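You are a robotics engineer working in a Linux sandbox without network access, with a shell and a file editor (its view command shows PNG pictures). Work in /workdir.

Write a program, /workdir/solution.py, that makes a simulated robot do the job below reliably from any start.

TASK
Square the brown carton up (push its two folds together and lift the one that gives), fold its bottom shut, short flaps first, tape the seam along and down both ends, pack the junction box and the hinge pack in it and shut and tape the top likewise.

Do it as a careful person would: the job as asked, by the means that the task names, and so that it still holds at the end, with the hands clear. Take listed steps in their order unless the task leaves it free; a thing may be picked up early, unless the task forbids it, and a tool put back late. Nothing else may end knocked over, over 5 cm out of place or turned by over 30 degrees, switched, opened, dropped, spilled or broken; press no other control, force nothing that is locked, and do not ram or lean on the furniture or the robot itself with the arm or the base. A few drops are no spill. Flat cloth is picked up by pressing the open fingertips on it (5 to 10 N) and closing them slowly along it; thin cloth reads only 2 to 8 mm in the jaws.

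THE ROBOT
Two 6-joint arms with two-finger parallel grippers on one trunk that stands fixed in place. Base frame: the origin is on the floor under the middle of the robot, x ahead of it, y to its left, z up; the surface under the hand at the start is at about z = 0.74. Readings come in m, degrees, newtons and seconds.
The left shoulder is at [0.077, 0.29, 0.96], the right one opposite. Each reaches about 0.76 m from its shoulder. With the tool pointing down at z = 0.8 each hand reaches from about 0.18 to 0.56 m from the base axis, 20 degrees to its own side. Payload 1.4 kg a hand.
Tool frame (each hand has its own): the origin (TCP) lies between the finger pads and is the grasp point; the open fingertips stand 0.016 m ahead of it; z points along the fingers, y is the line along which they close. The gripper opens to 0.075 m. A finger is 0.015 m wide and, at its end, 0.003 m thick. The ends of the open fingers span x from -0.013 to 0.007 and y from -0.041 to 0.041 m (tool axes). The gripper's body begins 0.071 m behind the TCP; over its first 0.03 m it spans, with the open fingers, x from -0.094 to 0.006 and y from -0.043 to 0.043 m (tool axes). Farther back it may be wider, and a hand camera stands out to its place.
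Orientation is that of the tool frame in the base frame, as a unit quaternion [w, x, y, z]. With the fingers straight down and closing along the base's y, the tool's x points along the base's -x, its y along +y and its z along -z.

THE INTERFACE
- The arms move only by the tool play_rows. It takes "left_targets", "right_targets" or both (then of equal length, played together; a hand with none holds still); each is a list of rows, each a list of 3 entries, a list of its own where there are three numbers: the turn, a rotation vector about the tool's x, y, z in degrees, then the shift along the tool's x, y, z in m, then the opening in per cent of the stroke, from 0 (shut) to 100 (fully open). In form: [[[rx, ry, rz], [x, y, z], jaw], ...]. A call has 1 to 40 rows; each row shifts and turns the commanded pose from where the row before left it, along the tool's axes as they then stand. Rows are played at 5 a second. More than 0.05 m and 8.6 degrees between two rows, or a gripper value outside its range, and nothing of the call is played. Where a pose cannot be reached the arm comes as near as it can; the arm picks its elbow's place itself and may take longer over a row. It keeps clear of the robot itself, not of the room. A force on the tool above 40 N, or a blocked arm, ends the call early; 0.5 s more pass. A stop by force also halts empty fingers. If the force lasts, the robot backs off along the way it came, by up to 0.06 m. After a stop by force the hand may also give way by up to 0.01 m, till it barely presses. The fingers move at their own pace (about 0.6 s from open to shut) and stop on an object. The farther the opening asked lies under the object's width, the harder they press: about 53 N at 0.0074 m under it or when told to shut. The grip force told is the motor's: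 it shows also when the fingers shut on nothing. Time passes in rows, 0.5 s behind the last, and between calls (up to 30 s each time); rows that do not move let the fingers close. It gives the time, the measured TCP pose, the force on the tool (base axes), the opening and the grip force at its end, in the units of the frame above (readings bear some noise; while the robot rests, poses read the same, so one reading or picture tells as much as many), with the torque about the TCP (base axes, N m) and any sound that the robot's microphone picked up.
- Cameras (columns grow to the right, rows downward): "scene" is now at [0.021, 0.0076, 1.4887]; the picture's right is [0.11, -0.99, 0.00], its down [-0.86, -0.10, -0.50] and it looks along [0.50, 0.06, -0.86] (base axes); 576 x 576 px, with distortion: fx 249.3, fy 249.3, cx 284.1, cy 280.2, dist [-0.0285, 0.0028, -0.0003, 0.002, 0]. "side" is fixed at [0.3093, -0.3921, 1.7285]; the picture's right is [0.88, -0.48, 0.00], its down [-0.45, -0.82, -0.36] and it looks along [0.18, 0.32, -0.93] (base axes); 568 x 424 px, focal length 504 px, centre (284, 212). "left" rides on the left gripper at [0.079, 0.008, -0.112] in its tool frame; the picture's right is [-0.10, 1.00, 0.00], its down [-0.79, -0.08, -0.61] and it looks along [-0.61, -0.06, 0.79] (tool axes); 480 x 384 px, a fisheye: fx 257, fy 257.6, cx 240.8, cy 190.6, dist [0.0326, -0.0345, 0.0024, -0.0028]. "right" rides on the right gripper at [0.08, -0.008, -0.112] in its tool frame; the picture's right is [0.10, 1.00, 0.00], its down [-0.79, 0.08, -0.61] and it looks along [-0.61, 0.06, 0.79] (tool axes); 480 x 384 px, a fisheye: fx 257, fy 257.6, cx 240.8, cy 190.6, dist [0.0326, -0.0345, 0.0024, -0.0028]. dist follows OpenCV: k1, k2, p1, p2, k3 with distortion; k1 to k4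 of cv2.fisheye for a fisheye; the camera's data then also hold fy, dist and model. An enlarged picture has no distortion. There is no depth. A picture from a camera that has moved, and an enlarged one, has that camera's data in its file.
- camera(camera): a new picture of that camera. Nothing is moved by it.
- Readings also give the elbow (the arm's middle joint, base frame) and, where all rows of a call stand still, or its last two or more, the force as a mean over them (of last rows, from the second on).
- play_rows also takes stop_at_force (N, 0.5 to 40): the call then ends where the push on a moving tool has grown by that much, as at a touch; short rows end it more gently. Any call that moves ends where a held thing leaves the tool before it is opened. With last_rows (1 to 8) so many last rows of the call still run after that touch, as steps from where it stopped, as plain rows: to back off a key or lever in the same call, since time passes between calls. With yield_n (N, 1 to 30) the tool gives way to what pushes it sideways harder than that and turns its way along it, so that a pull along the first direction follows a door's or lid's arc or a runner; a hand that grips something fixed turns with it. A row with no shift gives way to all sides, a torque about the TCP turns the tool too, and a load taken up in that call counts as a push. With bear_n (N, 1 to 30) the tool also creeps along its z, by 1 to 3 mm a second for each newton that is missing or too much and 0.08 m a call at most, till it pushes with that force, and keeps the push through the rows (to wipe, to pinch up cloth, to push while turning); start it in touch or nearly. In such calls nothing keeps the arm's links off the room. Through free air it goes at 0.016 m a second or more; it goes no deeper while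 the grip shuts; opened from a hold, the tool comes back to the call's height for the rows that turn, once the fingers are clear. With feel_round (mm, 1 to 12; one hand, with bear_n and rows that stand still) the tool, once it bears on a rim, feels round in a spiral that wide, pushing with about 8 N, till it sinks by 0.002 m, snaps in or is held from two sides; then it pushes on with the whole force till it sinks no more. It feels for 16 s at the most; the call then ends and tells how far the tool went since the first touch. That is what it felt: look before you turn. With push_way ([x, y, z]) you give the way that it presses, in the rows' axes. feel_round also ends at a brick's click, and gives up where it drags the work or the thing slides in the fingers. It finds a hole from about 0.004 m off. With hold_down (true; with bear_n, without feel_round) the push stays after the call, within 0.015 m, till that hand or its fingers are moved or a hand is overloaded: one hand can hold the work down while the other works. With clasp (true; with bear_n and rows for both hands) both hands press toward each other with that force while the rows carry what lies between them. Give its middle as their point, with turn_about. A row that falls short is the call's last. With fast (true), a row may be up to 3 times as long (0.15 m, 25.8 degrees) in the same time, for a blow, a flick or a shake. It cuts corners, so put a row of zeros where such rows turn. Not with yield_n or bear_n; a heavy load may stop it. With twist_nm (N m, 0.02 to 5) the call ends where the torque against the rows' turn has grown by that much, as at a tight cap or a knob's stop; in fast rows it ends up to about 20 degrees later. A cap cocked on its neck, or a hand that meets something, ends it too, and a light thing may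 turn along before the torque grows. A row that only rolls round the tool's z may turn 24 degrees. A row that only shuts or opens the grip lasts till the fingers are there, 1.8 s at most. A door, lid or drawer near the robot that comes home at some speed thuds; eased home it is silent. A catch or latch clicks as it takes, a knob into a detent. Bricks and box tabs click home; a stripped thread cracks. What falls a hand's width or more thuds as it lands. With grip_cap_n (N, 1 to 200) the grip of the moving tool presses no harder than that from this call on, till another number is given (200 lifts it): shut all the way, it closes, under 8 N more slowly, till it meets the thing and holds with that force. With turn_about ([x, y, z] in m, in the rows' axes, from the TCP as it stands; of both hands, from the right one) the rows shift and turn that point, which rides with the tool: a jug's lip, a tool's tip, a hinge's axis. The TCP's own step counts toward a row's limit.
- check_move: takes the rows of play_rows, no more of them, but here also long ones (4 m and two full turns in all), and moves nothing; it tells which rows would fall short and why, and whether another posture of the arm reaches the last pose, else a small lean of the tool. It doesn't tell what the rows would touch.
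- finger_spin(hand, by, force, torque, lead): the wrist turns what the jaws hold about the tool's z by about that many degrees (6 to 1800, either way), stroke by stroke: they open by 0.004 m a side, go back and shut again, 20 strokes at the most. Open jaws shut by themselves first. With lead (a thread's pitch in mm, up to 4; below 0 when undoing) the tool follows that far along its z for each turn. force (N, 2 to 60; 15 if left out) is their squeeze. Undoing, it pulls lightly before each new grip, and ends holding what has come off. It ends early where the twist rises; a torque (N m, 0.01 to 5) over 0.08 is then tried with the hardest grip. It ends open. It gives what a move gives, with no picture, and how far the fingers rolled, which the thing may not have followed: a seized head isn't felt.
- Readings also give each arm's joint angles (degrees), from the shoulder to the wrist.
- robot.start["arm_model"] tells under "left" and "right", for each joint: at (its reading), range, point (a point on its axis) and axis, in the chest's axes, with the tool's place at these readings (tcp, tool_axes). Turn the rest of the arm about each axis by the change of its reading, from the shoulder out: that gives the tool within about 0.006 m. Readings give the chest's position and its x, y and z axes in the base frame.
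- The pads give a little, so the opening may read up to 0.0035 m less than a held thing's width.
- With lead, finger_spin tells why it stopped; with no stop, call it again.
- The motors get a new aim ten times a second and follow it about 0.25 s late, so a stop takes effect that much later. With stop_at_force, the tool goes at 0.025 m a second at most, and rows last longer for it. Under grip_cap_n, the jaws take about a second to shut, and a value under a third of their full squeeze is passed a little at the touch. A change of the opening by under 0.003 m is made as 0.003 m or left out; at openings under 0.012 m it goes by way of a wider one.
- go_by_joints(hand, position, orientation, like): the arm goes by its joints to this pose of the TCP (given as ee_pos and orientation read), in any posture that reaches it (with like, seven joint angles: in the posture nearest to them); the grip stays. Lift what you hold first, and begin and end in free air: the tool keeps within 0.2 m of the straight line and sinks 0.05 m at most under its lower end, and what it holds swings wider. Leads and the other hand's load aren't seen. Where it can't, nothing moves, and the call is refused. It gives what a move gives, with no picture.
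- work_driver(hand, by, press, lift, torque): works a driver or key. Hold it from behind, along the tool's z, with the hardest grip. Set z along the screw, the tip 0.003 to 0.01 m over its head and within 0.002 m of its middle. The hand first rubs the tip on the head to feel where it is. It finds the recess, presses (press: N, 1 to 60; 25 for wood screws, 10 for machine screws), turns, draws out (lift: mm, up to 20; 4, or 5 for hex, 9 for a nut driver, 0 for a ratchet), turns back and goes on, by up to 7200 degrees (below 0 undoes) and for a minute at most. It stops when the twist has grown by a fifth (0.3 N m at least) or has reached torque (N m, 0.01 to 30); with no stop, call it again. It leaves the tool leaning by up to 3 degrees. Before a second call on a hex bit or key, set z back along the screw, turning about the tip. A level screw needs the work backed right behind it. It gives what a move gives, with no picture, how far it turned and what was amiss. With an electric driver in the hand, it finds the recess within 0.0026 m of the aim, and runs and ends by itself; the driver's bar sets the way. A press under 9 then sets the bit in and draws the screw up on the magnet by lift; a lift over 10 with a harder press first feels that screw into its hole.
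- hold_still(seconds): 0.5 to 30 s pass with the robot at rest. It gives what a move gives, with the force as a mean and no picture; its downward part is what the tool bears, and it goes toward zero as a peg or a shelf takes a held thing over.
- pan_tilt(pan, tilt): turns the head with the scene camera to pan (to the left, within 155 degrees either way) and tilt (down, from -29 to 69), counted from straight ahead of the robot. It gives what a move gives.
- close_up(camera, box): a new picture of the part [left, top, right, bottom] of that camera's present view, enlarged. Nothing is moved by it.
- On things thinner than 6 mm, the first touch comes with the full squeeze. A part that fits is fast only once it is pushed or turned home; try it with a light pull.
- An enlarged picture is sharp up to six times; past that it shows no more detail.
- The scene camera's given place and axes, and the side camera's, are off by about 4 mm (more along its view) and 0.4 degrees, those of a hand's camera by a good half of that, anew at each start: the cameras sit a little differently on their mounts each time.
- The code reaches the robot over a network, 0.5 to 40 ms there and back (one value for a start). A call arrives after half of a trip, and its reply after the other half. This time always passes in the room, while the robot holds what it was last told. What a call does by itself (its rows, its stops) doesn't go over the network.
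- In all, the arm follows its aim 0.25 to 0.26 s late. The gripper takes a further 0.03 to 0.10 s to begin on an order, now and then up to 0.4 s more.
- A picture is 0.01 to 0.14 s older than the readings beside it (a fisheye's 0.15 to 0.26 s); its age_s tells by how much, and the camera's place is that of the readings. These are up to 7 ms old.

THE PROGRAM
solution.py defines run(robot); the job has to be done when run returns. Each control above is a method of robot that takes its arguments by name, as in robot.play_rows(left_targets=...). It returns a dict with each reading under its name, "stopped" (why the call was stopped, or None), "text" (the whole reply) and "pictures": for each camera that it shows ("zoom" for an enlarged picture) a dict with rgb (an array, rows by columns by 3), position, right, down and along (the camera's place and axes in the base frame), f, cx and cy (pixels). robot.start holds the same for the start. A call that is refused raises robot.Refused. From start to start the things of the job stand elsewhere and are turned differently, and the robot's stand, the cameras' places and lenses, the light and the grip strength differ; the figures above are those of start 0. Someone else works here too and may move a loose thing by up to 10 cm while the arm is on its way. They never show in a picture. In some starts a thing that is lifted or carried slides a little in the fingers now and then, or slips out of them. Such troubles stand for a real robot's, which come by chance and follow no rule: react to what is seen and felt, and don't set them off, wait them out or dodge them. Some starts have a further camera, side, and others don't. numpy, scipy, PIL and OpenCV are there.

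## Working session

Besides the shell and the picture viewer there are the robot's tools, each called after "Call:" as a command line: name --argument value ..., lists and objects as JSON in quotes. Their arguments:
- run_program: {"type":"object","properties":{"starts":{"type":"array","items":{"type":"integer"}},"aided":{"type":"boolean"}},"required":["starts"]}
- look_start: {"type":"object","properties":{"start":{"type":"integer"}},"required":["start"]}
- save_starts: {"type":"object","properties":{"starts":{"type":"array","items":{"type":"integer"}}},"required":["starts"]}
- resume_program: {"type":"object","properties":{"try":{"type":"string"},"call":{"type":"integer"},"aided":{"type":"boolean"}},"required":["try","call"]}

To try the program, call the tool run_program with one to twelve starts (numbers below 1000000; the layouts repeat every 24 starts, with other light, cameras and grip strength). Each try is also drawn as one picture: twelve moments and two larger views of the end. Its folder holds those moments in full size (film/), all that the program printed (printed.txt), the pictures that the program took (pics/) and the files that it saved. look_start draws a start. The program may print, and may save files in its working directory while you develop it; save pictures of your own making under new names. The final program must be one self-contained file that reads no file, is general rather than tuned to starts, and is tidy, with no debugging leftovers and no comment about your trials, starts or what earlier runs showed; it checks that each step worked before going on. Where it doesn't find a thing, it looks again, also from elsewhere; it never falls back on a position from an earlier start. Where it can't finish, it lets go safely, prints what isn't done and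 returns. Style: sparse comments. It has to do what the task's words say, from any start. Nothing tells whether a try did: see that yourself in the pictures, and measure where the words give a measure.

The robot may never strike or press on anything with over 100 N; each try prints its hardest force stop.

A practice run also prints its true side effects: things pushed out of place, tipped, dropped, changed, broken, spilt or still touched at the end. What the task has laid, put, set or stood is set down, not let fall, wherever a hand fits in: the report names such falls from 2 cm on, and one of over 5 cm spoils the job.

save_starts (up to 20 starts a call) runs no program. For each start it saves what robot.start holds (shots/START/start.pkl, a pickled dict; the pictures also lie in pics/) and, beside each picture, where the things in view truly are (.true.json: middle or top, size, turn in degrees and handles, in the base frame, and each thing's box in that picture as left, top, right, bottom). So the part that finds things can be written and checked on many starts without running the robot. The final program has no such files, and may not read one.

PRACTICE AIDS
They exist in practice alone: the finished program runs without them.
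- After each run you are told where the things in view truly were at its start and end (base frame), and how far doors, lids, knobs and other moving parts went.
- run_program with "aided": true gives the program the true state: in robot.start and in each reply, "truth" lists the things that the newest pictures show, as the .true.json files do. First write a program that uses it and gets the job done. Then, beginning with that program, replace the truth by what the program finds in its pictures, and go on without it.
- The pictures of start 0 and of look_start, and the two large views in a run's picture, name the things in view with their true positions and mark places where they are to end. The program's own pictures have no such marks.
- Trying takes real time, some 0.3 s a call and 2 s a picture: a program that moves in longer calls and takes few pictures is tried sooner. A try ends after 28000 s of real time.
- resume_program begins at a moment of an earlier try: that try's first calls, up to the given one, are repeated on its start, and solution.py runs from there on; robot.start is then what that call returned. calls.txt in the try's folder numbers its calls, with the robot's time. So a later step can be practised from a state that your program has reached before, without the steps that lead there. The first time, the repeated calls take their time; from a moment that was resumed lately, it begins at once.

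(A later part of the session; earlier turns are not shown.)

```bash
cd /workdir && cat src/tape.py | sed -e 's/; \(print\|st\|gst\|gs\|gv\|gd\|gi\|gh\)(.*$//' ; grep -n "self.see\|self.good\|self.gun()" src/shut.py src/square.py
```

```text
FLEX, GUN_HOLD = 0.09, pose(R=rot(Y, -53)) @ pose((0.018, 0, 0.005))
GUN_HULL = np.array([p + corner * half for p, half in GUN_PARTS for corner in CUBE])
GUN_LAYS = (0, 0), (180, 0), (-20, 70), (20, -70)


def gun_way(G, H=GUN_HOLD):
    """The hand's poses as the gun, loosely held, is reared on its nose till it sits in the hand at H."""
    yaw, grip = heading(G[:3, 0]), at(G, inv(H)[:3, 3])
    nose = pose(G[:3, 3], rot(Z, yaw)) @ pose(NOSE)
    reared = lambda pitch: at(nose @ pose(R=rot(Y, pitch)) @ inv(nose), grip)
    if G[2, 2] < 0:
        return np.array([pose(reared(pitch), down(yaw + 180, 27, yaw)) for pitch in np.linspace(0, 26, 18)])
    first = max(range(0, 45, 5), key=lambda lean: min(ik("right", pose(grip + Z * h, down(yaw, lean)))[1] for h in (0, 0.08)) - lean / 4)
    lean = lambda pitch, top: np.interp(pitch, (0, 52), (first, 180 + heading(H[0, ::2]) - top))
    ways = np.array([[pose(reared(pitch), down(yaw, lean(pitch, top))) for pitch in np.linspace(0, top, 18)] for top in range(52, 76, 3)])
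    return ways[ik("right", ways[:, 9:])[1].min(1).clip(max=3).argmax()]


class Taper(Closer):
    """Works the tape gun."""

    H = None

    def take_gun(self):
        bot = self.bot
        self.travel(self.around(*self.carton), right=PARK["right"])
        G = self.gun()
        if clearance("right", gun_way(G), [self.wall()], 0.06, bot.cargo["right"]).min() < 0.01:
            raise Stopped("the gun lies too near the wall")
        self.travel(self.around(*self.carton), dict(right=80), right=shifted(gun_way(G)[0], Z * 0.05))
        cam = self.glance("right")
        butt = np.minimum(HANDLE, (-0.01, 1, 1))
        _, x = climb(lambda x: covered(cam, [at(G, butt + (*x, 0))], 2 * cam["red"] - 1) + 1e4 * -x[0], np.zeros(2), 0.008)
        self.astray = G[:3, :2] @ x
        if cv2.mean(cam["red"], cover(cam, [at(G, butt) + self.astray]))[0] < 0.6 or np.linalg.norm(x) > 0.03:
            raise Stopped("the gun has been moved")
        way = gun_way(shifted(G, self.astray))
        self.grip_handle(way[0], 15)
        bot.load["right"] = 2.2, ORIGIN
        for part, cap in ((way[:3], 15), (way[3:11], 5.5), (way[11:], 13)):
            bot.play(right=part, grip_cap_n=cap)
        cam = self.glance("right")
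        if cv2.mean(cam["red"], cover(cam, [at(bot.hand("right") @ GUN_HOLD, CUBE * (0.012, 0.005, 0.01) + X * 0.035)]))[0] < 0.5:
            self.lower_gun(way)
            raise Stopped("the gun has not swung round")
        bot.grip("right", 0, grip_cap_n=200)
        self.H = self.burden(GUN_HOLD)
        bot.go("right", shifted(way[-1], Z * 0.025))

    def burden(self, H):
        self.bot.load["right"], self.bot.cargo["right"] = (3.3, at(H, GUN_MIDDLE)), at(H, GUN_HULL)
        return H

    def check_hold(self):
        """If the gun has slid in the fingers, finds how it is held now and stops."""
        hand = self.bot.hand("right")
        cam = self.zoom(at(hand @ self.H, X * 0.06), 0.45)
        match = gun_match(cam, kinds(cam["rgb"], self.wood))
        slid = lambda x: pose(R=rot(Y, x[0])) @ self.H @ pose((x[1], 0, x[2]))
        score = lambda x: match(hand @ slid(x))[0] - 1e7 * x[2] ** 2
        _, x = max((climb(score, vec(turn, 0, 0), vec(6, 0.009, 0.009)) for turn in (0, 15, 30)), key=lambda fit: fit[0])
        if match(hand @ slid(x))[1] > 0.5 and (x[0] > 14 or x[1] > 0.016):
            self.H = self.burden(slid(x.clip(0, (40, 0.035, 0))))
            raise Stopped("the gun has slid in the hand")

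    def lay_gun(self):
        way = gun_way(shifted(self.gun_place, self.astray), self.H)
        self.carry_gun(shifted(way[-1], Z * 0.025))
        self.check_hold()
        self.bot.go("right", way[-1], speed=0.03, rest=1)
        self.lower_gun(way)
        self.G = self.gun_place

    def tape(self, K):
        """Draws tape from the seam's middle to its right end and down that end."""
        bot, U, V, fix, bias = self.bot, K[:3, 0], K[:3, 2], np.zeros(3), np.zeros(3)
        place = lambda u, h: tip(at(K, (u, HEIGHT + h, 0)) + fix - bias, R, ROLLER) @ inv(self.H)
        off_shoulder = lambda T: np.linalg.norm(at(T, hull(0)[0]) - BASE["right"], axis=1).min()
        for skew in range(-5, 11, 3):
            R = rot(Z, heading(-U) + skew) @ rot(Y, 35) @ rot(X, 90)
            if off_shoulder(place(0.13, -0.055)) > 0.09:
                break
        print("skew", skew)

        def lead(u, h, way=ORIGIN, force=0.0, veer=0.0, left=None):
            roller = at(self.H, ROLLER)
            T = pressing("right", shifted(place(u, h), V * veer), way * force, roller)
            bot.play(left=left, right=bot.line("right", T, speed=0.06))
            error = at(bot.hand("right") + FLEX * (place(u, h) - T), roller) + bias - at(K, (u, HEIGHT + h, 0))
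            seen = self.find_roller(K, u, R[:, 2]) if way[2] and u < 0.09 else None
            if seen is not None:
                news = (seen - at(K, (u, HEIGHT, 0)) - error) * (1, 1, 0) * (0.7 if veer else 1)
                bias[:], error = bias + news, error + news * bool(veer) / 2
            elif way[2] and u < 0 and not veer:
                raise Stopped("the roller is not over the seam")
            fix[:] = np.clip(fix - 0.45 * (error - way * (error @ way)), -0.04, 0.04)
            return error[2]

        def beside(margin):
            T = place(0.165, self.z + 0.04 - K[2, 3] - HEIGHT)
            brink = at(inv(self.bench) @ T @ self.H, GUN_MIDDLE)[0]
            return shifted(T, -V * np.clip(max(margin - brink, 0.11 - off_shoulder(T)), 0, 0.12))

        self.carry_gun(beside(0.17))
        self.check_hold()
        bot.go("right", place(0.14, 0.04), place(-0.015, 0.04), rest=1)
        lead(-0.01, 0.02)
        lead(-0.01, 0.012, -Z, 2)
        bot.go("right", place(-0.015, 0.018))
        lead(-0.015, 0.012, -Z, 3, -0.005)
        bias[2] = -np.median([lead(u, 0.012, -Z, 7, -0.01) for u in np.linspace(-0.015, 0.094, 9)])
        lead(0.095, 0.012, -Z)
        lead(0.126, 0.012, left=bot.line("left", pressing("left", self.lid_hold(shifted(K, -Z * bias[2]), 0, u=-0.025), -Z * 19)))
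        rips = bot.rips
        for _ in range(3):
            lead(0.126, -0.024)
            lead(0.12, -0.024)
            steps = [(-0.024, force) for force in (0, 1.5, 3, 4.5)] + [(-depth, 5) for depth in (0.018, 0.012, 0.01, 0.02, 0.03, 0.04, 0.048, 0.055)]
            if all(h + lead(0.116, h, -U, force) < -0.001 for h, force in steps) and bot.rips > rips + 1:
                break
            bot.go("right", place(0.13, -0.02), place(0.126, 0.012))
        lead(0.116, -0.056, -U)
        bot.go("right", place(0.135, -0.05), beside(0.05))
        return bot.rips > rips + 1

    def recover(self):
        for _ in range(3):
            if self.H is not None and self.bot.opening("right") > 0.012:
                with suppress(Stopped):
                    self.bot.go("right", shifted(self.bot.hand("right"), Z * 0.06))
                    self.lay_gun()
        self.H = None
        super().recover()

    def tape_half(self):
        done = False
        for _ in tries(5, "the tape does not take"):
            self.shut()
            with self.guarded():
                self.take_gun()
                done |= self.tape(self.carton[0])
                self.lay_gun()
                self.lift_off()
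            self.see()
            if self.G is not self.gun_place:
                self.restore_gun()
                self.see()
            if self.taped(0.005, 0.09) > 0.85 and done:
                return

    def seal(self):
        self.tape_half()
        self.turn(self.spot, 180, 1.5)
        self.tape_half()
        self.restore_gun()

    def lower_gun(self, way):
        bot = self.bot
        self.H, bot.load["right"], bot.cargo["right"] = None, (1.0, ORIGIN), np.zeros((0, 3))
        bot.grip("right", 0, grip_cap_n=20)
        bot.play(right=way[::-1], rest=1)
        bot.load["right"] = 0.0, TIP
        bot.grip("right", 70, grip_cap_n=200)
        back = way[0] @ pose(-Z * 0.05 * abs(way[0][2, 1]))
        bot.go("right", back, shifted(back, Z * 0.08))

    def find_roller(self, K, u, axle):
        """Where the roller stands on the lid, by its black round end; None if that does not show."""
        cam = self.zoom(at(K, (u, HEIGHT, 0.01)), 0.2)
        across, along = np.mgrid[-55:56, -45:46]
        lid = at(K, np.dstack([along, 0 * along, across + 12]) / 1000 + (u, HEIGHT, 0))
        radius, quarter = np.hypot(across, along), (along <= 0) & (across >= 0)
        outside, inside = (quarter & (abs(radius - r) < 1.6) for r in (14.5, 10.5))
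        match = cv2.filter2D(np.log(sample(cam, lid)[0][..., 0] + 10.0), -1, outside / outside.sum() - inside / inside.sum(), borderType=cv2.BORDER_REPLICATE)
        ray = lid.reshape(-1, 3)[match.argmax()] - cam["position"]; self.match = match.max()
        return cam["position"] + ray * (1 + 0.012 / ray[2]) + axle * 0.0215 if match.max() > 0.45 else None

    def grip_handle(self, T, force, width=0.022):
        self.bot.go("right", T, speed=0.05)
        self.bot.grip("right", 0, grip_cap_n=force)
        if not -0.007 < self.bot.opening("right") - width < 0.01:
            raise Stopped("the handle is not in the hand")

    def shift_gun(self, G, back):
        """Carries the gun toward its place or, if it can only be laid on its back, to where it can be turned over."""
        bot, solids = self.bot, [*self.around(*self.carton, but="gun"), (TRUNK[0], TRUNK[1] + (0.02, 0.05, 0.05))]
        _, grip, place = max((self.gun_berth(G, *rolls, solids) for rolls in GUN_LAYS), key=lambda one: one[0])
        grip = shifted(grip, -X * back)
        start, end, on_edge = G @ grip, place @ grip, abs(grip[2, 1])
        self.travel(self.around(*self.carton), dict(right=80 + 19 * on_edge), right=start @ pose(-Z * 0.055))
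        cam = self.glance("right")
        aside = max(np.arange(-0.02, 0.021, 0.002), key=lambda d: covered(cam, [at(G, HANDLE) + d * start[:3, 1]], cam["red"]) - 5e3 * abs(d))
        start = start @ pose(Y * aside)
        self.grip_handle(start, 200, 0.022 + 0.012 * on_edge)
        self.burden(inv(grip))
        bot.go("right", shifted(start, Z * 0.025), speed=0.05)
        self.carry_gun(shifted(end, Z * 0.025))
        self.lower_gun([end, shifted(end, Z * 0.012)])

    def restore_gun(self):
        """Brings a gun that has slipped back to its place, right side up."""
        missed = 0
        for _ in tries(12, "the tape gun cannot be put back"):
            self.travel(self.around(*self.carton), right=PARK["right"])
            G = self.gun()
            if abs(at(G - self.gun_place, GUN_SKIN)).max() < 0.04:
                return
            back, missed = 0.012 * (missed % 3), missed + 1
            with self.guarded():
                if G[2, 2] < -0.97 and ease("right", gun_way(G), self.around(*self.carton, but="gun")[1:], 0.06).min() > 0.2:
                    self.take_gun()
                    self.lay_gun()
                else:
                    self.shift_gun(G, back)
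                missed = 0

    def carry_gun(self, T):
        """Moves the gun low over the bench."""
        bot, path = self.bot, self.route("right", T, self.around(*self.carton, but="gun")[1:], 0)
        bot.play(right=[shifted(P, Z * max(0, self.z + 0.016 - at(P, bot.cargo["right"])[:, 2].min())) for P in path], rest=1)

    def gun_berth(self, G, roll, twist, solids):
        """The best grip on the handle and place for laying the gun down at this roll, the hand rolled by twist, and their score."""
        posture, spots, turns = resting([0, 0, 0, 0, roll], 0), grid(self.z)[120:440:24, 40:560:32].reshape(-1, 3), range(0, 360, 20)
        places = np.array([pose(p, rot(Z, turn)) for p in spots for turn in turns]) @ posture
        if roll < 90:
            places[0] = pose((*self.gun_place[:2, 3], self.z), self.gun_place[:3, :3]) @ posture
            worth = 1 - abs(twist) / 400 - np.linalg.norm(places - places[0], axis=(1, 2)) / (1 + abs(twist) / 20)
        else:
            worth = np.min([ease("right", places @ inv(posture) @ T, solids[1:], 0.06) for T in gun_way(posture)[::17]], 0).clip(max=0.7)
        points = carried(places, GUN_HULL)
        x, y, _ = np.moveaxis(at(inv(self.bench), points), -1, 0)
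        worth += 20 * np.min([x - 0.02, y + 1.1, distance(points, solids[1:]) - 0.03, 0 * x], (0, 2)) - np.linalg.norm(places - G, axis=(1, 2)) / 10
        holds = [pose(X * along, rot(X, twist - roll)) @ pose(Z * (0.003 if twist else -0.003)) for along in (0.025, 0)]
        grips = np.array([hold @ pose(R=down(flip, lean)) for hold in holds for flip in (0, 180) for lean in range(-30, 61, 10)])
        head = [(pose(p), vec(*half)) for p, half in GUN_PARTS[1:]]
        serve = lambda P: np.min([room(grips, head, 0.06), *(ease("right", shifted(P, Z * h) @ grips, solids, 0.06) for h in (0, 0.05))], 0)
        best = (np.argsort(-worth.reshape(len(spots), -1), 0)[:12 if twist else 4] * len(turns) + np.arange(len(turns))).ravel()
        score = 3 * np.minimum([serve(places[n]) for n in best], serve(G).clip(max=0.5)) + worth[best, None] + grips[:, 0, 3]
        n, grip = np.unravel_index(score.argmax(), score.shape)
        return score.max(), grips[grip], places[best[n]]
src/shut.py:108:            self.see_flaps()
src/shut.py:179:        self.straddle(*self.see((K, angle, bent(flaps, {6: ROLLED}))))
src/square.py:67:            way = self.flat_way(self.see()[0])
src/square.py:72:            self.see()
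src/square.py:151:            return self.see(self.carton, (K, before, flaps))[1]
src/square.py:156:                if self.see()[1] > 10:
```

```bash
cd /workdir && python3 tools/final.py && rm -rf src_bak_169 && cp -r src src_bak_169 && cp solution.py final_169.py && python3 -m py_compile solution.py && diff final_163.py final_169.py | grep '^>' ; grep -n "print(" solution.py
```

```text
2022 lines; (120, 153) (140, 42) (160, 0) (180, 0) semicolons []
undefined set()
unknown attrs set()
> from itertools import product
>         x, y = np.array([x, y]) / np.maximum(z, 0.01)
>     wide, steps, found = int(size * cam["f"] / (cam["position"][2] - middle[2] + 0.08)), vec(0.012, 0.012, 8), []
>         return self.masked(self.zoom(point, size), [part for s in SIDES for part in limbs(s, self.bot.hand(s), self.bot.opening(s))])
> 
>     def masked(self, cam, arms):
>         clear, free = 1 - cover(cam, corners([self.leaflet])), 1 - cover(cam, arms)
>         """Looks where the thing was; failing that, over the whole bench with the arms drawn aside, and then from a hand, behind the carton too."""
>         if found[0] > enough * 0.8:
>             return found[1:]
>         for p in (point, self.carton[0][:3, 3] + (0.12, 0.06, 0)):
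>             found = find(self.peer(p))
>             if found[0] > enough:
>                 return found[1:]
>         raise Halt(f"the {name} is not to be seen")
>     def upright(self):
>         return self.carton[0][2, 1] > 0.7
> 
>     def block(self, margin=0.0):
>         """The room that the open carton takes while it stands."""
>         return [(self.carton[0], vec(LONG, 0.24, SHORT) / 2 + margin)] if self.upright() else []
> 
>     def aim(self, side, point, away, tilt=0):
>         """Brings a hand's camera as nearly over a point as is easy, to see it so many degrees above the picture's middle."""
>         solids, out = self.around(*self.carton), heading(point - BASE[side])
>         views = np.array([pose(point, down(spin, slant, out)) @ pose(-Z * away, rot(X, -tilt))
>                           for slant in range(0, 40, 6) for spin in range(0, 360, 20)]) @ inv(self.eyes[side][0])
>         self.travel(solids, {side: 100}, **{**PARK, side: views[ease(side, views, solids, 0.075).clip(max=0.3).argmax()]})
> 
>     def peer(self, point):
>         """An enlarged picture past the fingers of the nearer hand, tinted like those of the head."""
>         bot, side = self.bot, "left" if point[1] > -0.1 else "right"
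>         self.aim(side, point, 0.48, 25)
>         cam = self.robot.close_up(camera=side, box=[110, 0, 370, 260])["pictures"]["zoom"]
>         red, green = self.wood - self.eyes[side][1]
>         picture = dict({k: cam[k] for k in ("f", "cx", "cy")}, rgb=np.uint8(np.minimum(cam["rgb"] * np.exp([red, 0, -green]), 255)))
>         cam = self.masked(placed(picture, bot.hand(side) @ inv(bot.read(side)) @ view(cam)), limbs(side, bot.hand(side), bot.opening(side))[:3])
>         self.stand_back()
>         return cam
> 
>         """Draws a thing that no grip serves along the bench under the pad of the upper finger, to where it is nearer or has more room."""
>         home = {s: unit((BASE[s] - P[:3, 3]) * (1, 1, 0)) for s in SIDES}
>             pulls = [rot(Z, turn) @ unit(home["left"] + 0.3 * home[s]) * length for turn in range(0, 360, 30) for length in (0.09, 0.06)]
>             pull = pulls[self.faults(np.array([shifted(P, pull) for pull in pulls]), half, solids[4:] + self.block(0.045))[1].argmin()]
>             for aside, lean, flip in product(range(-40, 41, 20), (30, 40, 50, 60), (1, -1)):
>                 back, gap = rot(Z, aside) @ home[s], min(0.045, (2 * half[2] - 0.009) / arc(1, lean)[1])
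>                 pad, R = vec(0, -flip * gap / 2, 0.016), down(heading(-back) + flip * 90, lean, heading(-back))
>                 ends = np.array([tip(p + d, R, pad) for d in (Z * 0.035 + back * 0.012, ORIGIN, pull)])
>                 options.append((min(ease(s, ends, solids[1:] + self.block(), gap).min(), 0.5) - lean / 60 - abs(aside) / 200, s, pad, pull, ends))
>         score, s, pad, pull, (over, on, end) = max(options, key=lambda option: option[0])
>         if score < -2.5:
>             raise Halt(f"no hand gets at the {name}")
>         self.travel(solids + [(P, half)], {s: abs(pad[1]) / 0.000375}, **{**REST, s: shifted(over, pull * self.upright())})
>         bot.go(s, over, shifted(over, -Z * 0.03), shifted(on, Z * 0.005), shifted(on, -Z * 0.006), pressing(s, on, -Z * 4, pad), speed=0.04, rest=1)
>         bot.go(s, *[pressing(s, T, unit(pull) * 2 - Z * 5, pad) for T in (on, end)], speed=0.05)
>         self.things[name] = shifted(P, pull * 0.9), half
>                     self.park(name, self.block(0.045), anyway=True)
>         K = self.carton[0]
>         self.aim("left", K[:3, 3], 0.32)
>         outlines, cost = self.faults(places, half, zones)
>         return places, outlines, cost + 0.01 * np.linalg.norm((places - P)[:, :3, 3], axis=1)
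> 
>     def faults(self, places, half, zones):
>         """A thing's outlines at some places, and how much each lacks in reach and in distance from the bench's edges and the zones."""
>         return outlines, np.maximum(lacks, 0).T @ (4, 1, 1, 2) + 0.02 * abs(far - 0.45)
2015:        print(f"Stopped because {why}. Not done: {', '.join(name for name, _ in steps)}.")
```

Call:
run_program --starts '[240,241,242,243,244,245,246,247,248,249,250,251]'

```text
start 240: the program ran to its end; ended at 1030 s after 634 calls; force stops 0; side effects: none; picture: runs/169_start240/film.png
truly, at the start (base frame, m): brown carton middle [0.459, -0.116, 0.736], turned -97.0 degrees; junction box middle [0.461, 0.146, 0.755], turned 44.0 degrees; brown carton inside top [0.42, -0.111, 0.808], turned -97.0 degrees; hinge pack middle [0.564, 0.109, 0.751], turned 101.0 degrees; brown carton back bottom flap middle [0.361, -0.245, 0.745], turned to 0.0 degrees (shut 90.0, open 0.0); brown carton back wall middle [0.442, -0.255, 0.745], turned to 178.0 degrees (shut 90.0, open 0.0); brown carton front bottom flap middle [0.378, -0.106, 0.736], turned to 0.0 degrees (shut 90.0, open 0.0); brown carton left bottom flap middle [0.386, -0.077, 0.742], turned to 0.0 degrees (shut 90.0, open 0.0); brown carton left wall middle [0.463, -0.086, 0.742], turned to 2.0 degrees (shut 90.0, open 0.0); brown carton back top flap middle [0.522, -0.265, 0.745], turned to 0.0 degrees (shut 90.0, open 0.0); brown carton front top flap middle [0.54, -0.126, 0.736], turned to 0.0 degrees (shut 90.0, open 0.0); brown carton left top flap middle [0.54, -0.096, 0.742], turned to 0.0 degrees (shut 90.0, open 0.0); red tape gun middle [0.483, -0.47, 0.763], turned -24.0 degrees
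truly, at the end (base frame, m): brown carton middle [0.41, -0.006, 0.781], turned 65.0 degrees; junction box middle [0.427, -0.054, 0.762], turned 63.0 degrees; brown carton inside top [0.475, -0.036, 0.742], turned 65.0 degrees; hinge pack middle [0.494, -0.078, 0.758], turned -111.0 degrees
truly, parts that move: brown carton back bottom flap turns from 90 (shut) to 0 (open) degrees: 0 at the start, -25.2 to 90.4 on the way, 90 at the end; brown carton back wall turns from 90 (shut) to 0 (open) degrees: 178 at the start, 45 to 178 on the way, 92.7 at the end; brown carton front bottom flap turns from 90 (shut) to 0 (open) degrees: 0 at the start, -0.7 to 90.4 on the way, 90 at the end; brown carton left bottom flap turns from 90 (shut) to 0 (open) degrees: 0 at the start, 0 to 104.7 on the way, 89.7 at the end; brown carton left wall turns from 90 (shut) to 0 (open) degrees: 2 at the start, 2 to 135 on the way, 87.3 at the end; brown carton back top flap turns from 90 (shut) to 0 (open) degrees: 0 at the start, -11.8 to 90.4 on the way, 90.3 at the end; brown carton front top flap turns from 90 (shut) to 0 (open) degrees: 0 at the start, -5.4 to 90.4 on the way, 90.3 at the end; brown carton left top flap turns from 90 (shut) to 0 (open) degrees: 0 at the start, -3.3 to 106.7 on the way, 90 at the end

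start 241: the program ran to its end; ended at 1065 s after 628 calls; force stops 0; side effects: none; picture: runs/169_start241/film.png
truly, at the start (base frame, m): brown carton middle [0.587, -0.179, 0.743], turned -9.0 degrees; junction box middle [0.5, 0.09, 0.762], turned 120.0 degrees; brown carton inside top [0.581, -0.218, 0.814], turned -9.0 degrees; hinge pack middle [0.625, 0.17, 0.758], turned -166.0 degrees; brown carton left bottom flap middle [0.545, -0.25, 0.749], turned to 0.0 degrees (shut 90.0, open 0.0); brown carton left wall middle [0.557, -0.174, 0.749], turned to 2.0 degrees (shut 90.0, open 0.0); brown carton front bottom flap middle [0.574, -0.259, 0.743], turned to 0.0 degrees (shut 90.0, open 0.0); brown carton left top flap middle [0.57, -0.098, 0.749], turned to 0.0 degrees (shut 90.0, open 0.0); brown carton front top flap middle [0.6, -0.099, 0.743], turned to 0.0 degrees (shut 90.0, open 0.0); brown carton back bottom flap middle [0.712, -0.282, 0.752], turned to 0.0 degrees (shut 90.0, open 0.0); brown carton back wall middle [0.725, -0.202, 0.752], turned to 178.0 degrees (shut 90.0, open 0.0)
truly, at the end (base frame, m): brown carton middle [0.452, 0.007, 0.788], turned 66.0 degrees; junction box middle [0.47, -0.036, 0.769], turned -114.0 degrees; brown carton inside top [0.518, -0.022, 0.749], turned 66.0 degrees; hinge pack middle [0.539, -0.067, 0.765], turned -111.0 degrees
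truly, parts that move: brown carton left bottom flap turns from 90 (shut) to 0 (open) degrees: 0 at the start, 0 to 102.2 on the way, 89.7 at the end; brown carton left wall turns from 90 (shut) to 0 (open) degrees: 2 at the start, 2 to 135 on the way, 87.2 at the end; brown carton front bottom flap turns from 90 (shut) to 0 (open) degrees: 0 at the start, 0 to 90.4 on the way, 90 at the end; brown carton left top flap turns from 90 (shut) to 0 (open) degrees: 0 at the start, -2.4 to 103.6 on the way, 90 at the end; brown carton front top flap turns from 90 (shut) to 0 (open) degrees: 0 at the start, -3.6 to 90.4 on the way, 90.3 at the end; brown carton back bottom flap turns from 90 (shut) to 0 (open) degrees: 0 at the start, -38.2 to 90.4 on the way, 90 at the end; brown carton back wall turns from 90 (shut) to 0 (open) degrees: 178 at the start, 45 to 178 on the way, 92.8 at the end; brown carton back top flap turns from 90 (shut) to 0 (open) degrees: 0 at the start, -1.4 to 90.4 on the way, 90.3 at the end

start 242: the program ran to its end; ended at 1055 s after 622 calls; force stops 0; side effects: none; picture: runs/169_start242/film.png
truly, at the start (base frame, m): brown carton middle [0.451, -0.108, 0.742], turned -91.0 degrees; junction box middle [0.464, 0.092, 0.761], turned -3.0 degrees; brown carton inside top [0.411, -0.108, 0.814], turned -91.0 degrees; hinge pack middle [0.573, 0.054, 0.757], turned 57.0 degrees; brown carton back bottom flap middle [0.368, -0.247, 0.751], turned to 0.0 degrees (shut 90.0, open 0.0); brown carton front bottom flap middle [0.37, -0.107, 0.742], turned to 0.0 degrees (shut 90.0, open 0.0); brown carton left bottom flap middle [0.374, -0.077, 0.748], turned to 0.0 degrees (shut 90.0, open 0.0); brown carton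 back wall middle [0.449, -0.248, 0.751], turned to 178.0 degrees (shut 90.0, open 0.0); brown carton left wall middle [0.451, -0.078, 0.748], turned to 2.0 degrees (shut 90.0, open 0.0); brown carton back top flap middle [0.53, -0.249, 0.751], turned to 0.0 degrees (shut 90.0, open 0.0); brown carton front top flap middle [0.532, -0.109, 0.742], turned to 0.0 degrees (shut 90.0, open 0.0); brown carton left top flap middle [0.529, -0.079, 0.748], turned to 0.0 degrees (shut 90.0, open 0.0); red tape gun middle [0.415, -0.498, 0.769], turned 11.0 degrees; leaflet middle [0.757, -0.242, 0.873], turned -103.0 degrees
truly, at the end (base frame, m): brown carton middle [0.408, -0.01, 0.788], turned 65.0 degrees; junction box middle [0.426, -0.057, 0.768], turned 64.0 degrees; brown carton inside top [0.473, -0.041, 0.748], turned 65.0 degrees; hinge pack middle [0.499, -0.078, 0.764], turned 69.0 degrees; red tape gun middle [0.424, -0.502, 0.769], turned 12.0 degrees
truly, parts that move: brown carton back bottom flap turns from 90 (shut) to 0 (open) degrees: 0 at the start, -39.3 to 90.4 on the way, 90 at the end; brown carton front bottom flap turns from 90 (shut) to 0 (open) degrees: 0 at the start, 0 to 90.4 on the way, 90 at the end; brown carton left bottom flap turns from 90 (shut) to 0 (open) degrees: 0 at the start, 0 to 100.1 on the way, 89.7 at the end; brown carton back wall turns from 90 (shut) to 0 (open) degrees: 178 at the start, 45 to 178 on the way, 92.7 at the end; brown carton left wall turns from 90 (shut) to 0 (open) degrees: 2 at the start, 2 to 135 on the way, 87.3 at the end; brown carton back top flap turns from 90 (shut) to 0 (open) degrees: 0 at the start, -2.8 to 90.4 on the way, 90.3 at the end; brown carton front top flap turns from 90 (shut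) to 0 (open) degrees: 0 at the start, -4.9 to 90.4 on the way, 90.3 at the end; brown carton left top flap turns from 90 (shut) to 0 (open) degrees: 0 at the start, -2.7 to 106 on the way, 90 at the end

start 243: the program ran to its end; ended at 1041 s after 618 calls; force stops 0; side effects: none; picture: runs/169_start243/film.png
truly, at the start (base frame, m): brown carton middle [0.521, -0.123, 0.733], turned -80.0 degrees; junction box middle [0.492, 0.115, 0.752], turned 33.0 degrees; brown carton inside top [0.482, -0.13, 0.804], turned -80.0 degrees; hinge pack middle [0.594, 0.157, 0.748], turned -89.0 degrees; brown carton left bottom flap middle [0.44, -0.107, 0.739], turned to 0.0 degrees (shut 90.0, open 0.0); brown carton front bottom flap middle [0.441, -0.137, 0.733], turned to 0.0 degrees (shut 90.0, open 0.0); brown carton back bottom flap middle [0.466, -0.275, 0.741], turned to 0.0 degrees (shut 90.0, open 0.0); brown carton left wall middle [0.516, -0.093, 0.739], turned to 2.0 degrees (shut 90.0, open 0.0); brown carton back wall middle [0.546, -0.261, 0.741], turned to 178.0 degrees (shut 90.0, open 0.0); brown carton left top flap middle [0.592, -0.08, 0.739], turned to 0.0 degrees (shut 90.0, open 0.0); brown carton front top flap middle [0.601, -0.109, 0.733], turned to 0.0 degrees (shut 90.0, open 0.0); brown carton back top flap middle [0.626, -0.246, 0.741], turned to 0.0 degrees (shut 90.0, open 0.0)
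truly, at the end (base frame, m): brown carton middle [0.414, -0.036, 0.778], turned 82.0 degrees; junction box middle [0.442, -0.077, 0.759], turned 82.0 degrees; brown carton inside top [0.485, -0.047, 0.739], turned 82.0 degrees; hinge pack middle [0.517, -0.078, 0.755], turned 84.0 degrees
truly, parts that move: brown carton left bottom flap turns from 90 (shut) to 0 (open) degrees: 0 at the start, 0 to 96.9 on the way, 89.7 at the end; brown carton front bottom flap turns from 90 (shut) to 0 (open) degrees: 0 at the start, -0.5 to 90.3 on the way, 90 at the end; brown carton back bottom flap turns from 90 (shut) to 0 (open) degrees: 0 at the start, -33.1 to 90.3 on the way, 90 at the end; brown carton left wall turns from 90 (shut) to 0 (open) degrees: 2 at the start, 2 to 135 on the way, 89.2 at the end; brown carton back wall turns from 90 (shut) to 0 (open) degrees: 178 at the start, 45 to 178 on the way, 90.8 at the end; brown carton left top flap turns from 90 (shut) to 0 (open) degrees: 0 at the start, -2.7 to 94.9 on the way, 90 at the end; brown carton front top flap turns from 90 (shut) to 0 (open) degrees: 0 at the start, -4 to 90.4 on the way, 90.3 at the end; brown carton back top flap turns from 90 (shut) to 0 (open) degrees: 0 at the start, -2.2 to 90.3 on the way, 90.3 at the end

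start 244: the program ran to its end; ended at 1014 s after 610 calls; force stops 0; side effects: none; picture: runs/169_start244/film.png
truly, at the start (base frame, m): brown carton middle [0.497, -0.076, 0.74], turned -59.0 degrees; junction box middle [0.411, 0.196, 0.759], turned -165.0 degrees; brown carton inside top [0.463, -0.096, 0.811], turned -59.0 degrees; hinge pack middle [0.579, 0.193, 0.755], turned -120.0 degrees; brown carton left bottom flap middle [0.415, -0.09, 0.746], turned to 0.0 degrees (shut 90.0, open 0.0); brown carton front bottom flap middle [0.427, -0.118, 0.74], turned to 0.0 degrees (shut 90.0, open 0.0); brown carton left wall middle [0.481, -0.05, 0.746], turned to 2.0 degrees (shut 90.0, open 0.0); brown carton back bottom flap middle [0.499, -0.238, 0.748], turned to 0.0 degrees (shut 90.0, open 0.0); brown carton back wall middle [0.569, -0.196, 0.748], turned to 178.0 degrees (shut 90.0, open 0.0); brown carton left top flap middle [0.548, -0.01, 0.746], turned to 0.0 degrees (shut 90.0, open 0.0); brown carton front top flap middle [0.567, -0.034, 0.74], turned to 0.0 degrees (shut 90.0, open 0.0); brown carton back top flap middle [0.638, -0.154, 0.748], turned to 0.0 degrees (shut 90.0, open 0.0); red tape gun middle [0.558, -0.368, 0.767], turned -9.0 degrees
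truly, at the end (base frame, m): brown carton middle [0.43, -0.014, 0.785], turned 67.0 degrees; junction box middle [0.449, -0.056, 0.766], turned -114.0 degrees; brown carton inside top [0.496, -0.042, 0.746], turned 67.0 degrees; hinge pack middle [0.523, -0.087, 0.762], turned 69.0 degrees
truly, parts that move: brown carton left bottom flap turns from 90 (shut) to 0 (open) degrees: 0 at the start, 0 to 97.7 on the way, 89.7 at the end; brown carton front bottom flap turns from 90 (shut) to 0 (open) degrees: 0 at the start, -0.2 to 90.4 on the way, 90 at the end; brown carton left wall turns from 90 (shut) to 0 (open) degrees: 2 at the start, 2 to 135 on the way, 87.3 at the end; brown carton back bottom flap turns from 90 (shut) to 0 (open) degrees: 0 at the start, -40.8 to 90.4 on the way, 90 at the end; brown carton back wall turns from 90 (shut) to 0 (open) degrees: 178 at the start, 45 to 178 on the way, 92.7 at the end; brown carton left top flap turns from 90 (shut) to 0 (open) degrees: 0 at the start, -2.4 to 102.1 on the way, 90 at the end; brown carton front top flap turns from 90 (shut) to 0 (open) degrees: 0 at the start, -4.7 to 90.4 on the way, 90.3 at the end; brown carton back top flap turns from 90 (shut) to 0 (open) degrees: 0 at the start, -1.8 to 90.4 on the way, 90.3 at the end

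start 245: the program ran to its end; ended at 1094 s after 660 calls; force stops 0; side effects: none; picture: runs/169_start245/film.png
truly, at the start (base frame, m): brown carton middle [0.451, -0.142, 0.746], turned -101.0 degrees; junction box middle [0.484, 0.085, 0.765], turned 159.0 degrees; brown carton inside top [0.412, -0.134, 0.818], turned -101.0 degrees; hinge pack middle [0.627, 0.098, 0.761], turned -151.0 degrees; brown carton back bottom flap middle [0.343, -0.263, 0.755], turned to 0.0 degrees (shut 90.0, open 0.0); brown carton front bottom flap middle [0.371, -0.126, 0.746], turned to 0.0 degrees (shut 90.0, open 0.0); brown carton left bottom flap middle [0.381, -0.097, 0.752], turned to 0.0 degrees (shut 90.0, open 0.0); brown carton right bottom flap middle [0.341, -0.293, 0.748], turned to -0.0 degrees (shut 90.0, open 0.0); brown carton back wall middle [0.423, -0.279, 0.755], turned to 178.0 degrees (shut 90.0, open 0.0); brown carton left wall middle [0.457, -0.113, 0.752], turned to 2.0 degrees (shut 90.0, open 0.0); brown carton back top flap middle [0.503, -0.295, 0.755], turned to 0.0 degrees (shut 90.0, open 0.0); brown carton left top flap middle [0.533, -0.128, 0.752], turned to 0.0 degrees (shut 90.0, open 0.0); brown carton front top flap middle [0.531, -0.158, 0.746], turned to 0.0 degrees (shut 90.0, open 0.0)
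truly, at the end (base frame, m): brown carton middle [0.404, -0.001, 0.792], turned 62.0 degrees; junction box middle [0.419, -0.048, 0.772], turned -121.0 degrees; brown carton inside top [0.468, -0.035, 0.752], turned 62.0 degrees; hinge pack middle [0.485, -0.088, 0.768], turned -121.0 degrees; red tape gun middle [0.439, -0.538, 0.773], turned -2.0 degrees
truly, parts that move: brown carton back bottom flap turns from 90 (shut) to 0 (open) degrees: 0 at the start, -27.2 to 90.4 on the way, 90 at the end; brown carton front bottom flap turns from 90 (shut) to 0 (open) degrees: 0 at the start, 0 to 90.3 on the way, 90 at the end; brown carton left bottom flap turns from 90 (shut) to 0 (open) degrees: 0 at the start, 0 to 106.5 on the way, 89.7 at the end; brown carton right bottom flap turns from 90 (shut) to 0 (open) degrees: -0 at the start, -0.1 to 153.3 on the way, 89.7 at the end; brown carton back wall turns from 90 (shut) to 0 (open) degrees: 178 at the start, 45 to 178 on the way, 91.4 at the end; brown carton left wall turns from 90 (shut) to 0 (open) degrees: 2 at the start, 2 to 135 on the way, 88.6 at the end; brown carton back top flap turns from 90 (shut) to 0 (open) degrees: 0 at the start, -15.5 to 90.4 on the way, 90.3 at the end; brown carton left top flap turns from 90 (shut) to 0 (open) degrees: 0 at the start, -2.9 to 106.2 on the way, 90 at the end

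start 246: the program ran to its end; ended at 1087 s after 630 calls; force stops 0; side effects: none; picture: runs/169_start246/film.png
truly, at the start (base frame, m): brown carton middle [0.535, -0.228, 0.732], turned -124.0 degrees; junction box middle [0.564, -0.003, 0.752], turned -119.0 degrees; brown carton inside top [0.502, -0.206, 0.804], turned -124.0 degrees; hinge pack middle [0.673, -0.049, 0.748], turned -93.0 degrees; brown carton back bottom flap middle [0.389, -0.299, 0.741], turned to 0.0 degrees (shut 90.0, open 0.0); brown carton right bottom flap middle [0.376, -0.326, 0.735], turned to -0.0 degrees (shut 90.0, open 0.0); brown carton back wall middle [0.457, -0.344, 0.741], turned to 178.0 degrees (shut 90.0, open 0.0); brown carton front bottom flap middle [0.467, -0.183, 0.732], turned to 0.0 degrees (shut 90.0, open 0.0); brown carton back top flap middle [0.525, -0.389, 0.741], turned to 0.0 degrees (shut 90.0, open 0.0); brown carton left bottom flap middle [0.487, -0.16, 0.739], turned to 0.0 degrees (shut 90.0, open 0.0); brown carton left wall middle [0.551, -0.202, 0.739], turned to 2.0 degrees (shut 90.0, open 0.0); brown carton front top flap middle [0.602, -0.272, 0.732], turned to 0.0 degrees (shut 90.0, open 0.0); brown carton left top flap middle [0.616, -0.245, 0.739], turned to 0.0 degrees (shut 90.0, open 0.0); red tape gun middle [0.457, -0.625, 0.76], turned -14.0 degrees
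truly, at the end (base frame, m): brown carton middle [0.431, -0.016, 0.778], turned 66.0 degrees; junction box middle [0.454, -0.046, 0.758], turned 65.0 degrees; brown carton inside top [0.497, -0.045, 0.738], turned 66.0 degrees; hinge pack middle [0.525, -0.088, 0.755], turned 69.0 degrees
truly, parts that move: brown carton back bottom flap turns from 90 (shut) to 0 (open) degrees: 0 at the start, -41.1 to 90.4 on the way, 90 at the end; brown carton right bottom flap turns from 90 (shut) to 0 (open) degrees: -0 at the start, -0 to 152.7 on the way, 89.7 at the end; brown carton back wall turns from 90 (shut) to 0 (open) degrees: 178 at the start, 45 to 178 on the way, 92.3 at the end; brown carton front bottom flap turns from 90 (shut) to 0 (open) degrees: 0 at the start, 0 to 90.3 on the way, 90 at the end; brown carton back top flap turns from 90 (shut) to 0 (open) degrees: 0 at the start, -13.2 to 90.4 on the way, 90.3 at the end; brown carton left bottom flap turns from 90 (shut) to 0 (open) degrees: 0 at the start, 0 to 95.1 on the way, 89.7 at the end; brown carton left wall turns from 90 (shut) to 0 (open) degrees: 2 at the start, 2 to 135 on the way, 87.7 at the end; brown carton front top flap turns from 90 (shut) to 0 (open) degrees: 0 at the start, -6.1 to 90.4 on the way, 90.3 at the end

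start 247: the program ran to its end; ended at 1100 s after 638 calls; force stops 0; side effects: none; picture: runs/169_start247/film.png
truly, at the start (base frame, m): junction box middle [0.502, -0.074, 0.762], turned 105.0 degrees; brown carton inside top [0.494, -0.283, 0.814], turned -92.0 degrees; hinge pack middle [0.654, -0.031, 0.758], turned 84.0 degrees; brown carton left bottom flap middle [0.457, -0.252, 0.749], turned to 0.0 degrees (shut 90.0, open 0.0); brown carton front bottom flap middle [0.452, -0.282, 0.743], turned to 0.0 degrees (shut 90.0, open 0.0); brown carton back bottom flap middle [0.447, -0.422, 0.752], turned to 0.0 degrees (shut 90.0, open 0.0); brown carton left wall middle [0.535, -0.255, 0.749], turned to 2.0 degrees (shut 90.0, open 0.0); brown carton back wall middle [0.528, -0.425, 0.752], turned to 178.0 degrees (shut 90.0, open 0.0); brown carton left top flap middle [0.612, -0.258, 0.749], turned to 0.0 degrees (shut 90.0, open 0.0); brown carton front top flap middle [0.615, -0.288, 0.743], turned to 0.0 degrees (shut 90.0, open 0.0); brown carton back top flap middle [0.609, -0.428, 0.752], turned to 0.0 degrees (shut 90.0, open 0.0)
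truly, at the end (base frame, m): brown carton middle [0.45, -0.018, 0.788], turned 70.0 degrees; junction box middle [0.473, -0.047, 0.768], turned -112.0 degrees; brown carton inside top [0.517, -0.043, 0.749], turned 70.0 degrees; hinge pack middle [0.543, -0.073, 0.764], turned -108.0 degrees
truly, parts that move: brown carton left bottom flap turns from 90 (shut) to 0 (open) degrees: 0 at the start, 0 to 97.5 on the way, 89.7 at the end; brown carton front bottom flap turns from 90 (shut) to 0 (open) degrees: 0 at the start, -2.3 to 90.4 on the way, 90 at the end; brown carton back bottom flap turns from 90 (shut) to 0 (open) degrees: 0 at the start, -24.6 to 90.4 on the way, 90 at the end; brown carton left wall turns from 90 (shut) to 0 (open) degrees: 2 at the start, 2 to 135 on the way, 87.9 at the end; brown carton back wall turns from 90 (shut) to 0 (open) degrees: 178 at the start, 45 to 178 on the way, 92.1 at the end; brown carton left top flap turns from 90 (shut) to 0 (open) degrees: 0 at the start, -4.5 to 103.3 on the way, 90 at the end; brown carton front top flap turns from 90 (shut) to 0 (open) degrees: 0 at the start, -4.5 to 90.4 on the way, 90.3 at the end; brown carton back top flap turns from 90 (shut) to 0 (open) degrees: 0 at the start, -4.7 to 90.3 on the way, 90.3 at the end

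start 248: the program ran to its end; ended at 1060 s after 625 calls; force stops 0; side effects: none; picture: runs/169_start248/film.png
truly, at the start (base frame, m): brown carton middle [0.414, 0.121, 0.75], turned -33.0 degrees; junction box middle [0.337, 0.323, 0.769], turned -11.0 degrees; brown carton inside top [0.393, 0.088, 0.821], turned -33.0 degrees; hinge pack middle [0.438, 0.363, 0.765], turned -83.0 degrees; brown carton left bottom flap middle [0.347, 0.073, 0.756], turned to 0.0 degrees (shut 90.0, open 0.0); brown carton front bottom flap middle [0.37, 0.053, 0.75], turned to 0.0 degrees (shut 90.0, open 0.0); brown carton left top flap middle [0.432, 0.202, 0.756], turned to 0.0 degrees (shut 90.0, open 0.0); brown carton left wall middle [0.389, 0.137, 0.756], turned to 2.0 degrees (shut 90.0, open 0.0); brown carton back bottom flap middle [0.486, -0.024, 0.758], turned to 0.0 degrees (shut 90.0, open 0.0); brown carton front top flap middle [0.459, 0.189, 0.75], turned to 0.0 degrees (shut 90.0, open 0.0); brown carton back wall middle [0.531, 0.044, 0.758], turned to 178.0 degrees (shut 90.0, open 0.0); brown carton back top flap middle [0.576, 0.112, 0.758], turned to 0.0 degrees (shut 90.0, open 0.0)
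truly, at the end (base frame, m): brown carton middle [0.411, 0.043, 0.795], turned 75.0 degrees; junction box middle [0.441, 0.015, 0.775], turned 81.0 degrees; brown carton inside top [0.48, 0.025, 0.756], turned 75.0 degrees; hinge pack middle [0.506, -0.025, 0.772], turned -103.0 degrees
truly, parts that move: brown carton left bottom flap turns from 90 (shut) to 0 (open) degrees: 0 at the start, 0 to 99.5 on the way, 89.7 at the end; brown carton front bottom flap turns from 90 (shut) to 0 (open) degrees: 0 at the start, 0 to 90.4 on the way, 90 at the end; brown carton left top flap turns from 90 (shut) to 0 (open) degrees: 0 at the start, -3.2 to 97.3 on the way, 90 at the end; brown carton left wall turns from 90 (shut) to 0 (open) degrees: 2 at the start, 2 to 135 on the way, 88 at the end; brown carton back bottom flap turns from 90 (shut) to 0 (open) degrees: 0 at the start, -39.4 to 90.4 on the way, 90 at the end; brown carton front top flap turns from 90 (shut) to 0 (open) degrees: 0 at the start, -0.8 to 90.4 on the way, 90.3 at the end; brown carton back wall turns from 90 (shut) to 0 (open) degrees: 178 at the start, 45 to 178 on the way, 92 at the end; brown carton back top flap turns from 90 (shut) to 0 (open) degrees: 0 at the start, -14 to 90.4 on the way, 90.3 at the end

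start 249: the program ran to its end; ended at 1019 s after 606 calls; force stops 0; side effects: none; picture: runs/169_start249/film.png
truly, at the start (base frame, m): brown carton middle [0.5, -0.038, 0.744], turned -104.0 degrees; junction box middle [0.472, 0.146, 0.764], turned 92.0 degrees; brown carton inside top [0.461, -0.028, 0.816], turned -104.0 degrees; hinge pack middle [0.566, 0.19, 0.76], turned -95.0 degrees; brown carton back bottom flap middle [0.387, -0.154, 0.753], turned to 0.0 degrees (shut 90.0, open 0.0); brown carton right bottom flap middle [0.384, -0.184, 0.747], turned to -0.0 degrees (shut 90.0, open 0.0); brown carton front bottom flap middle [0.421, -0.018, 0.744], turned to 0.0 degrees (shut 90.0, open 0.0); brown carton left bottom flap middle [0.432, 0.01, 0.751], turned to 0.0 degrees (shut 90.0, open 0.0); brown carton back wall middle [0.466, -0.174, 0.753], turned to 178.0 degrees (shut 90.0, open 0.0); brown carton left wall middle [0.507, -0.008, 0.751], turned to 2.0 degrees (shut 90.0, open 0.0); brown carton back top flap middle [0.545, -0.193, 0.753], turned to 0.0 degrees (shut 90.0, open 0.0); brown carton front top flap middle [0.579, -0.057, 0.744], turned to 0.0 degrees (shut 90.0, open 0.0); brown carton left top flap middle [0.582, -0.027, 0.751], turned to 0.0 degrees (shut 90.0, open 0.0)
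truly, at the end (base frame, m): brown carton middle [0.41, -0.011, 0.79], turned 63.0 degrees; junction box middle [0.425, -0.058, 0.771], turned -117.0 degrees; brown carton inside top [0.474, -0.043, 0.75], turned 63.0 degrees; hinge pack middle [0.491, -0.096, 0.767], turned 66.0 degrees
truly, parts that move: brown carton back bottom flap turns from 90 (shut) to 0 (open) degrees: 0 at the start, -34.6 to 90.4 on the way, 90 at the end; brown carton right bottom flap turns from 90 (shut) to 0 (open) degrees: -0 at the start, -0 to 153.8 on the way, 89.7 at the end; brown carton front bottom flap turns from 90 (shut) to 0 (open) degrees: 0 at the start, 0 to 90.4 on the way, 90 at the end; brown carton left bottom flap turns from 90 (shut) to 0 (open) degrees: 0 at the start, 0 to 102.8 on the way, 89.7 at the end; brown carton back wall turns from 90 (shut) to 0 (open) degrees: 178 at the start, 45 to 178 on the way, 92.8 at the end; brown carton left wall turns from 90 (shut) to 0 (open) degrees: 2 at the start, 2 to 135 on the way, 87.2 at the end; brown carton back top flap turns from 90 (shut) to 0 (open) degrees: 0 at the start, -13.3 to 90.3 on the way, 90.3 at the end; brown carton front top flap turns from 90 (shut) to 0 (open) degrees: 0 at the start, -5.3 to 90.4 on the way, 90.3 at the end

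start 250: the program ran to its end; ended at 870 s after 482 calls; force stops 0; side effects: none; picture: runs/169_start250/film.png
truly, at the start (base frame, m): brown carton middle [0.485, -0.015, 0.735], turned -84.0 degrees; junction box middle [0.399, 0.188, 0.754], turned -84.0 degrees; brown carton inside top [0.446, -0.019, 0.807], turned -84.0 degrees; hinge pack middle [0.544, 0.283, 0.75], turned 23.0 degrees; brown carton back bottom flap middle [0.418, -0.162, 0.744], turned to 0.0 degrees (shut 90.0, open 0.0); brown carton front bottom flap middle [0.404, -0.023, 0.735], turned to 0.0 degrees (shut 90.0, open 0.0); brown carton left bottom flap middle [0.405, 0.007, 0.741], turned to 0.0 degrees (shut 90.0, open 0.0); brown carton back wall middle [0.499, -0.154, 0.744], turned to 178.0 degrees (shut 90.0, open 0.0); brown carton left wall middle [0.482, 0.015, 0.741], turned to 2.0 degrees (shut 90.0, open 0.0); brown carton back top flap middle [0.58, -0.146, 0.744], turned to 0.0 degrees (shut 90.0, open 0.0); brown carton left top flap middle [0.559, 0.023, 0.741], turned to 0.0 degrees (shut 90.0, open 0.0); brown carton front top flap middle [0.566, -0.006, 0.735], turned to 0.0 degrees (shut 90.0, open 0.0); red tape gun middle [0.555, -0.399, 0.762], turned 6.0 degrees
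truly, at the end (base frame, m): brown carton middle [0.484, -0.124, 0.781], turned -150.0 degrees; junction box middle [0.474, -0.055, 0.761], turned -150.0 degrees; brown carton inside top [0.448, -0.062, 0.741], turned -150.0 degrees; hinge pack middle [0.45, -0.008, 0.757], turned -150.0 degrees
truly, parts that move: brown carton back bottom flap turns from 90 (shut) to 0 (open) degrees: 0 at the start, -23.3 to 90.3 on the way, 90 at the end; brown carton front bottom flap turns from 90 (shut) to 0 (open) degrees: 0 at the start, -0.9 to 90.4 on the way, 90 at the end; brown carton left bottom flap turns from 90 (shut) to 0 (open) degrees: 0 at the start, 0 to 98.3 on the way, 89.7 at the end; brown carton back wall turns from 90 (shut) to 0 (open) degrees: 178 at the start, 45 to 178 on the way, 87.4 at the end; brown carton left wall turns from 90 (shut) to 0 (open) degrees: 2 at the start, 2 to 135 on the way, 92.6 at the end; brown carton back top flap turns from 90 (shut) to 0 (open) degrees: 0 at the start, -4.1 to 2 on the way, -0.8 at the end; brown carton left top flap turns from 90 (shut) to 0 (open) degrees: 0 at the start, -3.9 to 104.2 on the way, 61.1 at the end; brown carton front top flap turns from 90 (shut) to 0 (open) degrees: 0 at the start, -5.2 to 12.5 on the way, -1.5 at the end
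Stopped because stopped in row 5 (right hand): the held thing left the tool; the commanded pose is now the measured one. Not done: shut and tape the top.

start 251: the program ran to its end; ended at 1050 s after 624 calls; force stops 0; side effects: none; picture: runs/169_start251/film.png
truly, at the start (base frame, m): brown carton middle [0.356, -0.25, 0.732], turned -115.0 degrees; junction box middle [0.441, 0.071, 0.751], turned -9.0 degrees; brown carton inside top [0.32, -0.233, 0.803], turned -115.0 degrees; hinge pack middle [0.548, 0.014, 0.747], turned 42.0 degrees; brown carton back bottom flap middle [0.223, -0.342, 0.741], turned to 0.0 degrees (shut 90.0, open 0.0); brown carton front bottom flap middle [0.283, -0.216, 0.732], turned to 0.0 degrees (shut 90.0, open 0.0); brown carton back wall middle [0.297, -0.377, 0.741], turned to 178.0 degrees (shut 90.0, open 0.0); brown carton left bottom flap middle [0.299, -0.19, 0.738], turned to 0.0 degrees (shut 90.0, open 0.0); brown carton left wall middle [0.369, -0.223, 0.738], turned to 2.0 degrees (shut 90.0, open 0.0); brown carton back top flap middle [0.37, -0.411, 0.741], turned to 0.0 degrees (shut 90.0, open 0.0); brown carton front top flap middle [0.43, -0.285, 0.732], turned to 0.0 degrees (shut 90.0, open 0.0); brown carton left top flap middle [0.439, -0.256, 0.738], turned to 0.0 degrees (shut 90.0, open 0.0); red tape gun middle [0.371, -0.604, 0.759], turned -24.0 degrees; leaflet middle [0.698, -0.281, 0.863], turned -107.0 degrees
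truly, at the end (base frame, m): brown carton middle [0.381, -0.018, 0.777], turned 74.0 degrees; junction box middle [0.405, -0.058, 0.758], turned 74.0 degrees; brown carton inside top [0.45, -0.038, 0.738], turned 74.0 degrees; hinge pack middle [0.479, -0.08, 0.754], turned 76.0 degrees; red tape gun middle [0.373, -0.622, 0.759], turned -25.0 degrees
truly, parts that move: brown carton back bottom flap turns from 90 (shut) to 0 (open) degrees: 0 at the start, -36 to 90.4 on the way, 90 at the end; brown carton front bottom flap turns from 90 (shut) to 0 (open) degrees: 0 at the start, 0 to 90.4 on the way, 90 at the end; brown carton back wall turns from 90 (shut) to 0 (open) degrees: 178 at the start, 45 to 178 on the way, 92.8 at the end; brown carton left bottom flap turns from 90 (shut) to 0 (open) degrees: 0 at the start, 0 to 101.8 on the way, 89.7 at the end; brown carton left wall turns from 90 (shut) to 0 (open) degrees: 2 at the start, 2 to 135 on the way, 87.2 at the end; brown carton back top flap turns from 90 (shut) to 0 (open) degrees: 0 at the start, -2.9 to 90.3 on the way, 90.3 at the end; brown carton front top flap turns from 90 (shut) to 0 (open) degrees: 0 at the start, -0.5 to 90.4 on the way, 90.3 at the end; brown carton left top flap turns from 90 (shut) to 0 (open) degrees: 0 at the start, -2.8 to 107.9 on the way, 90 at the end
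```

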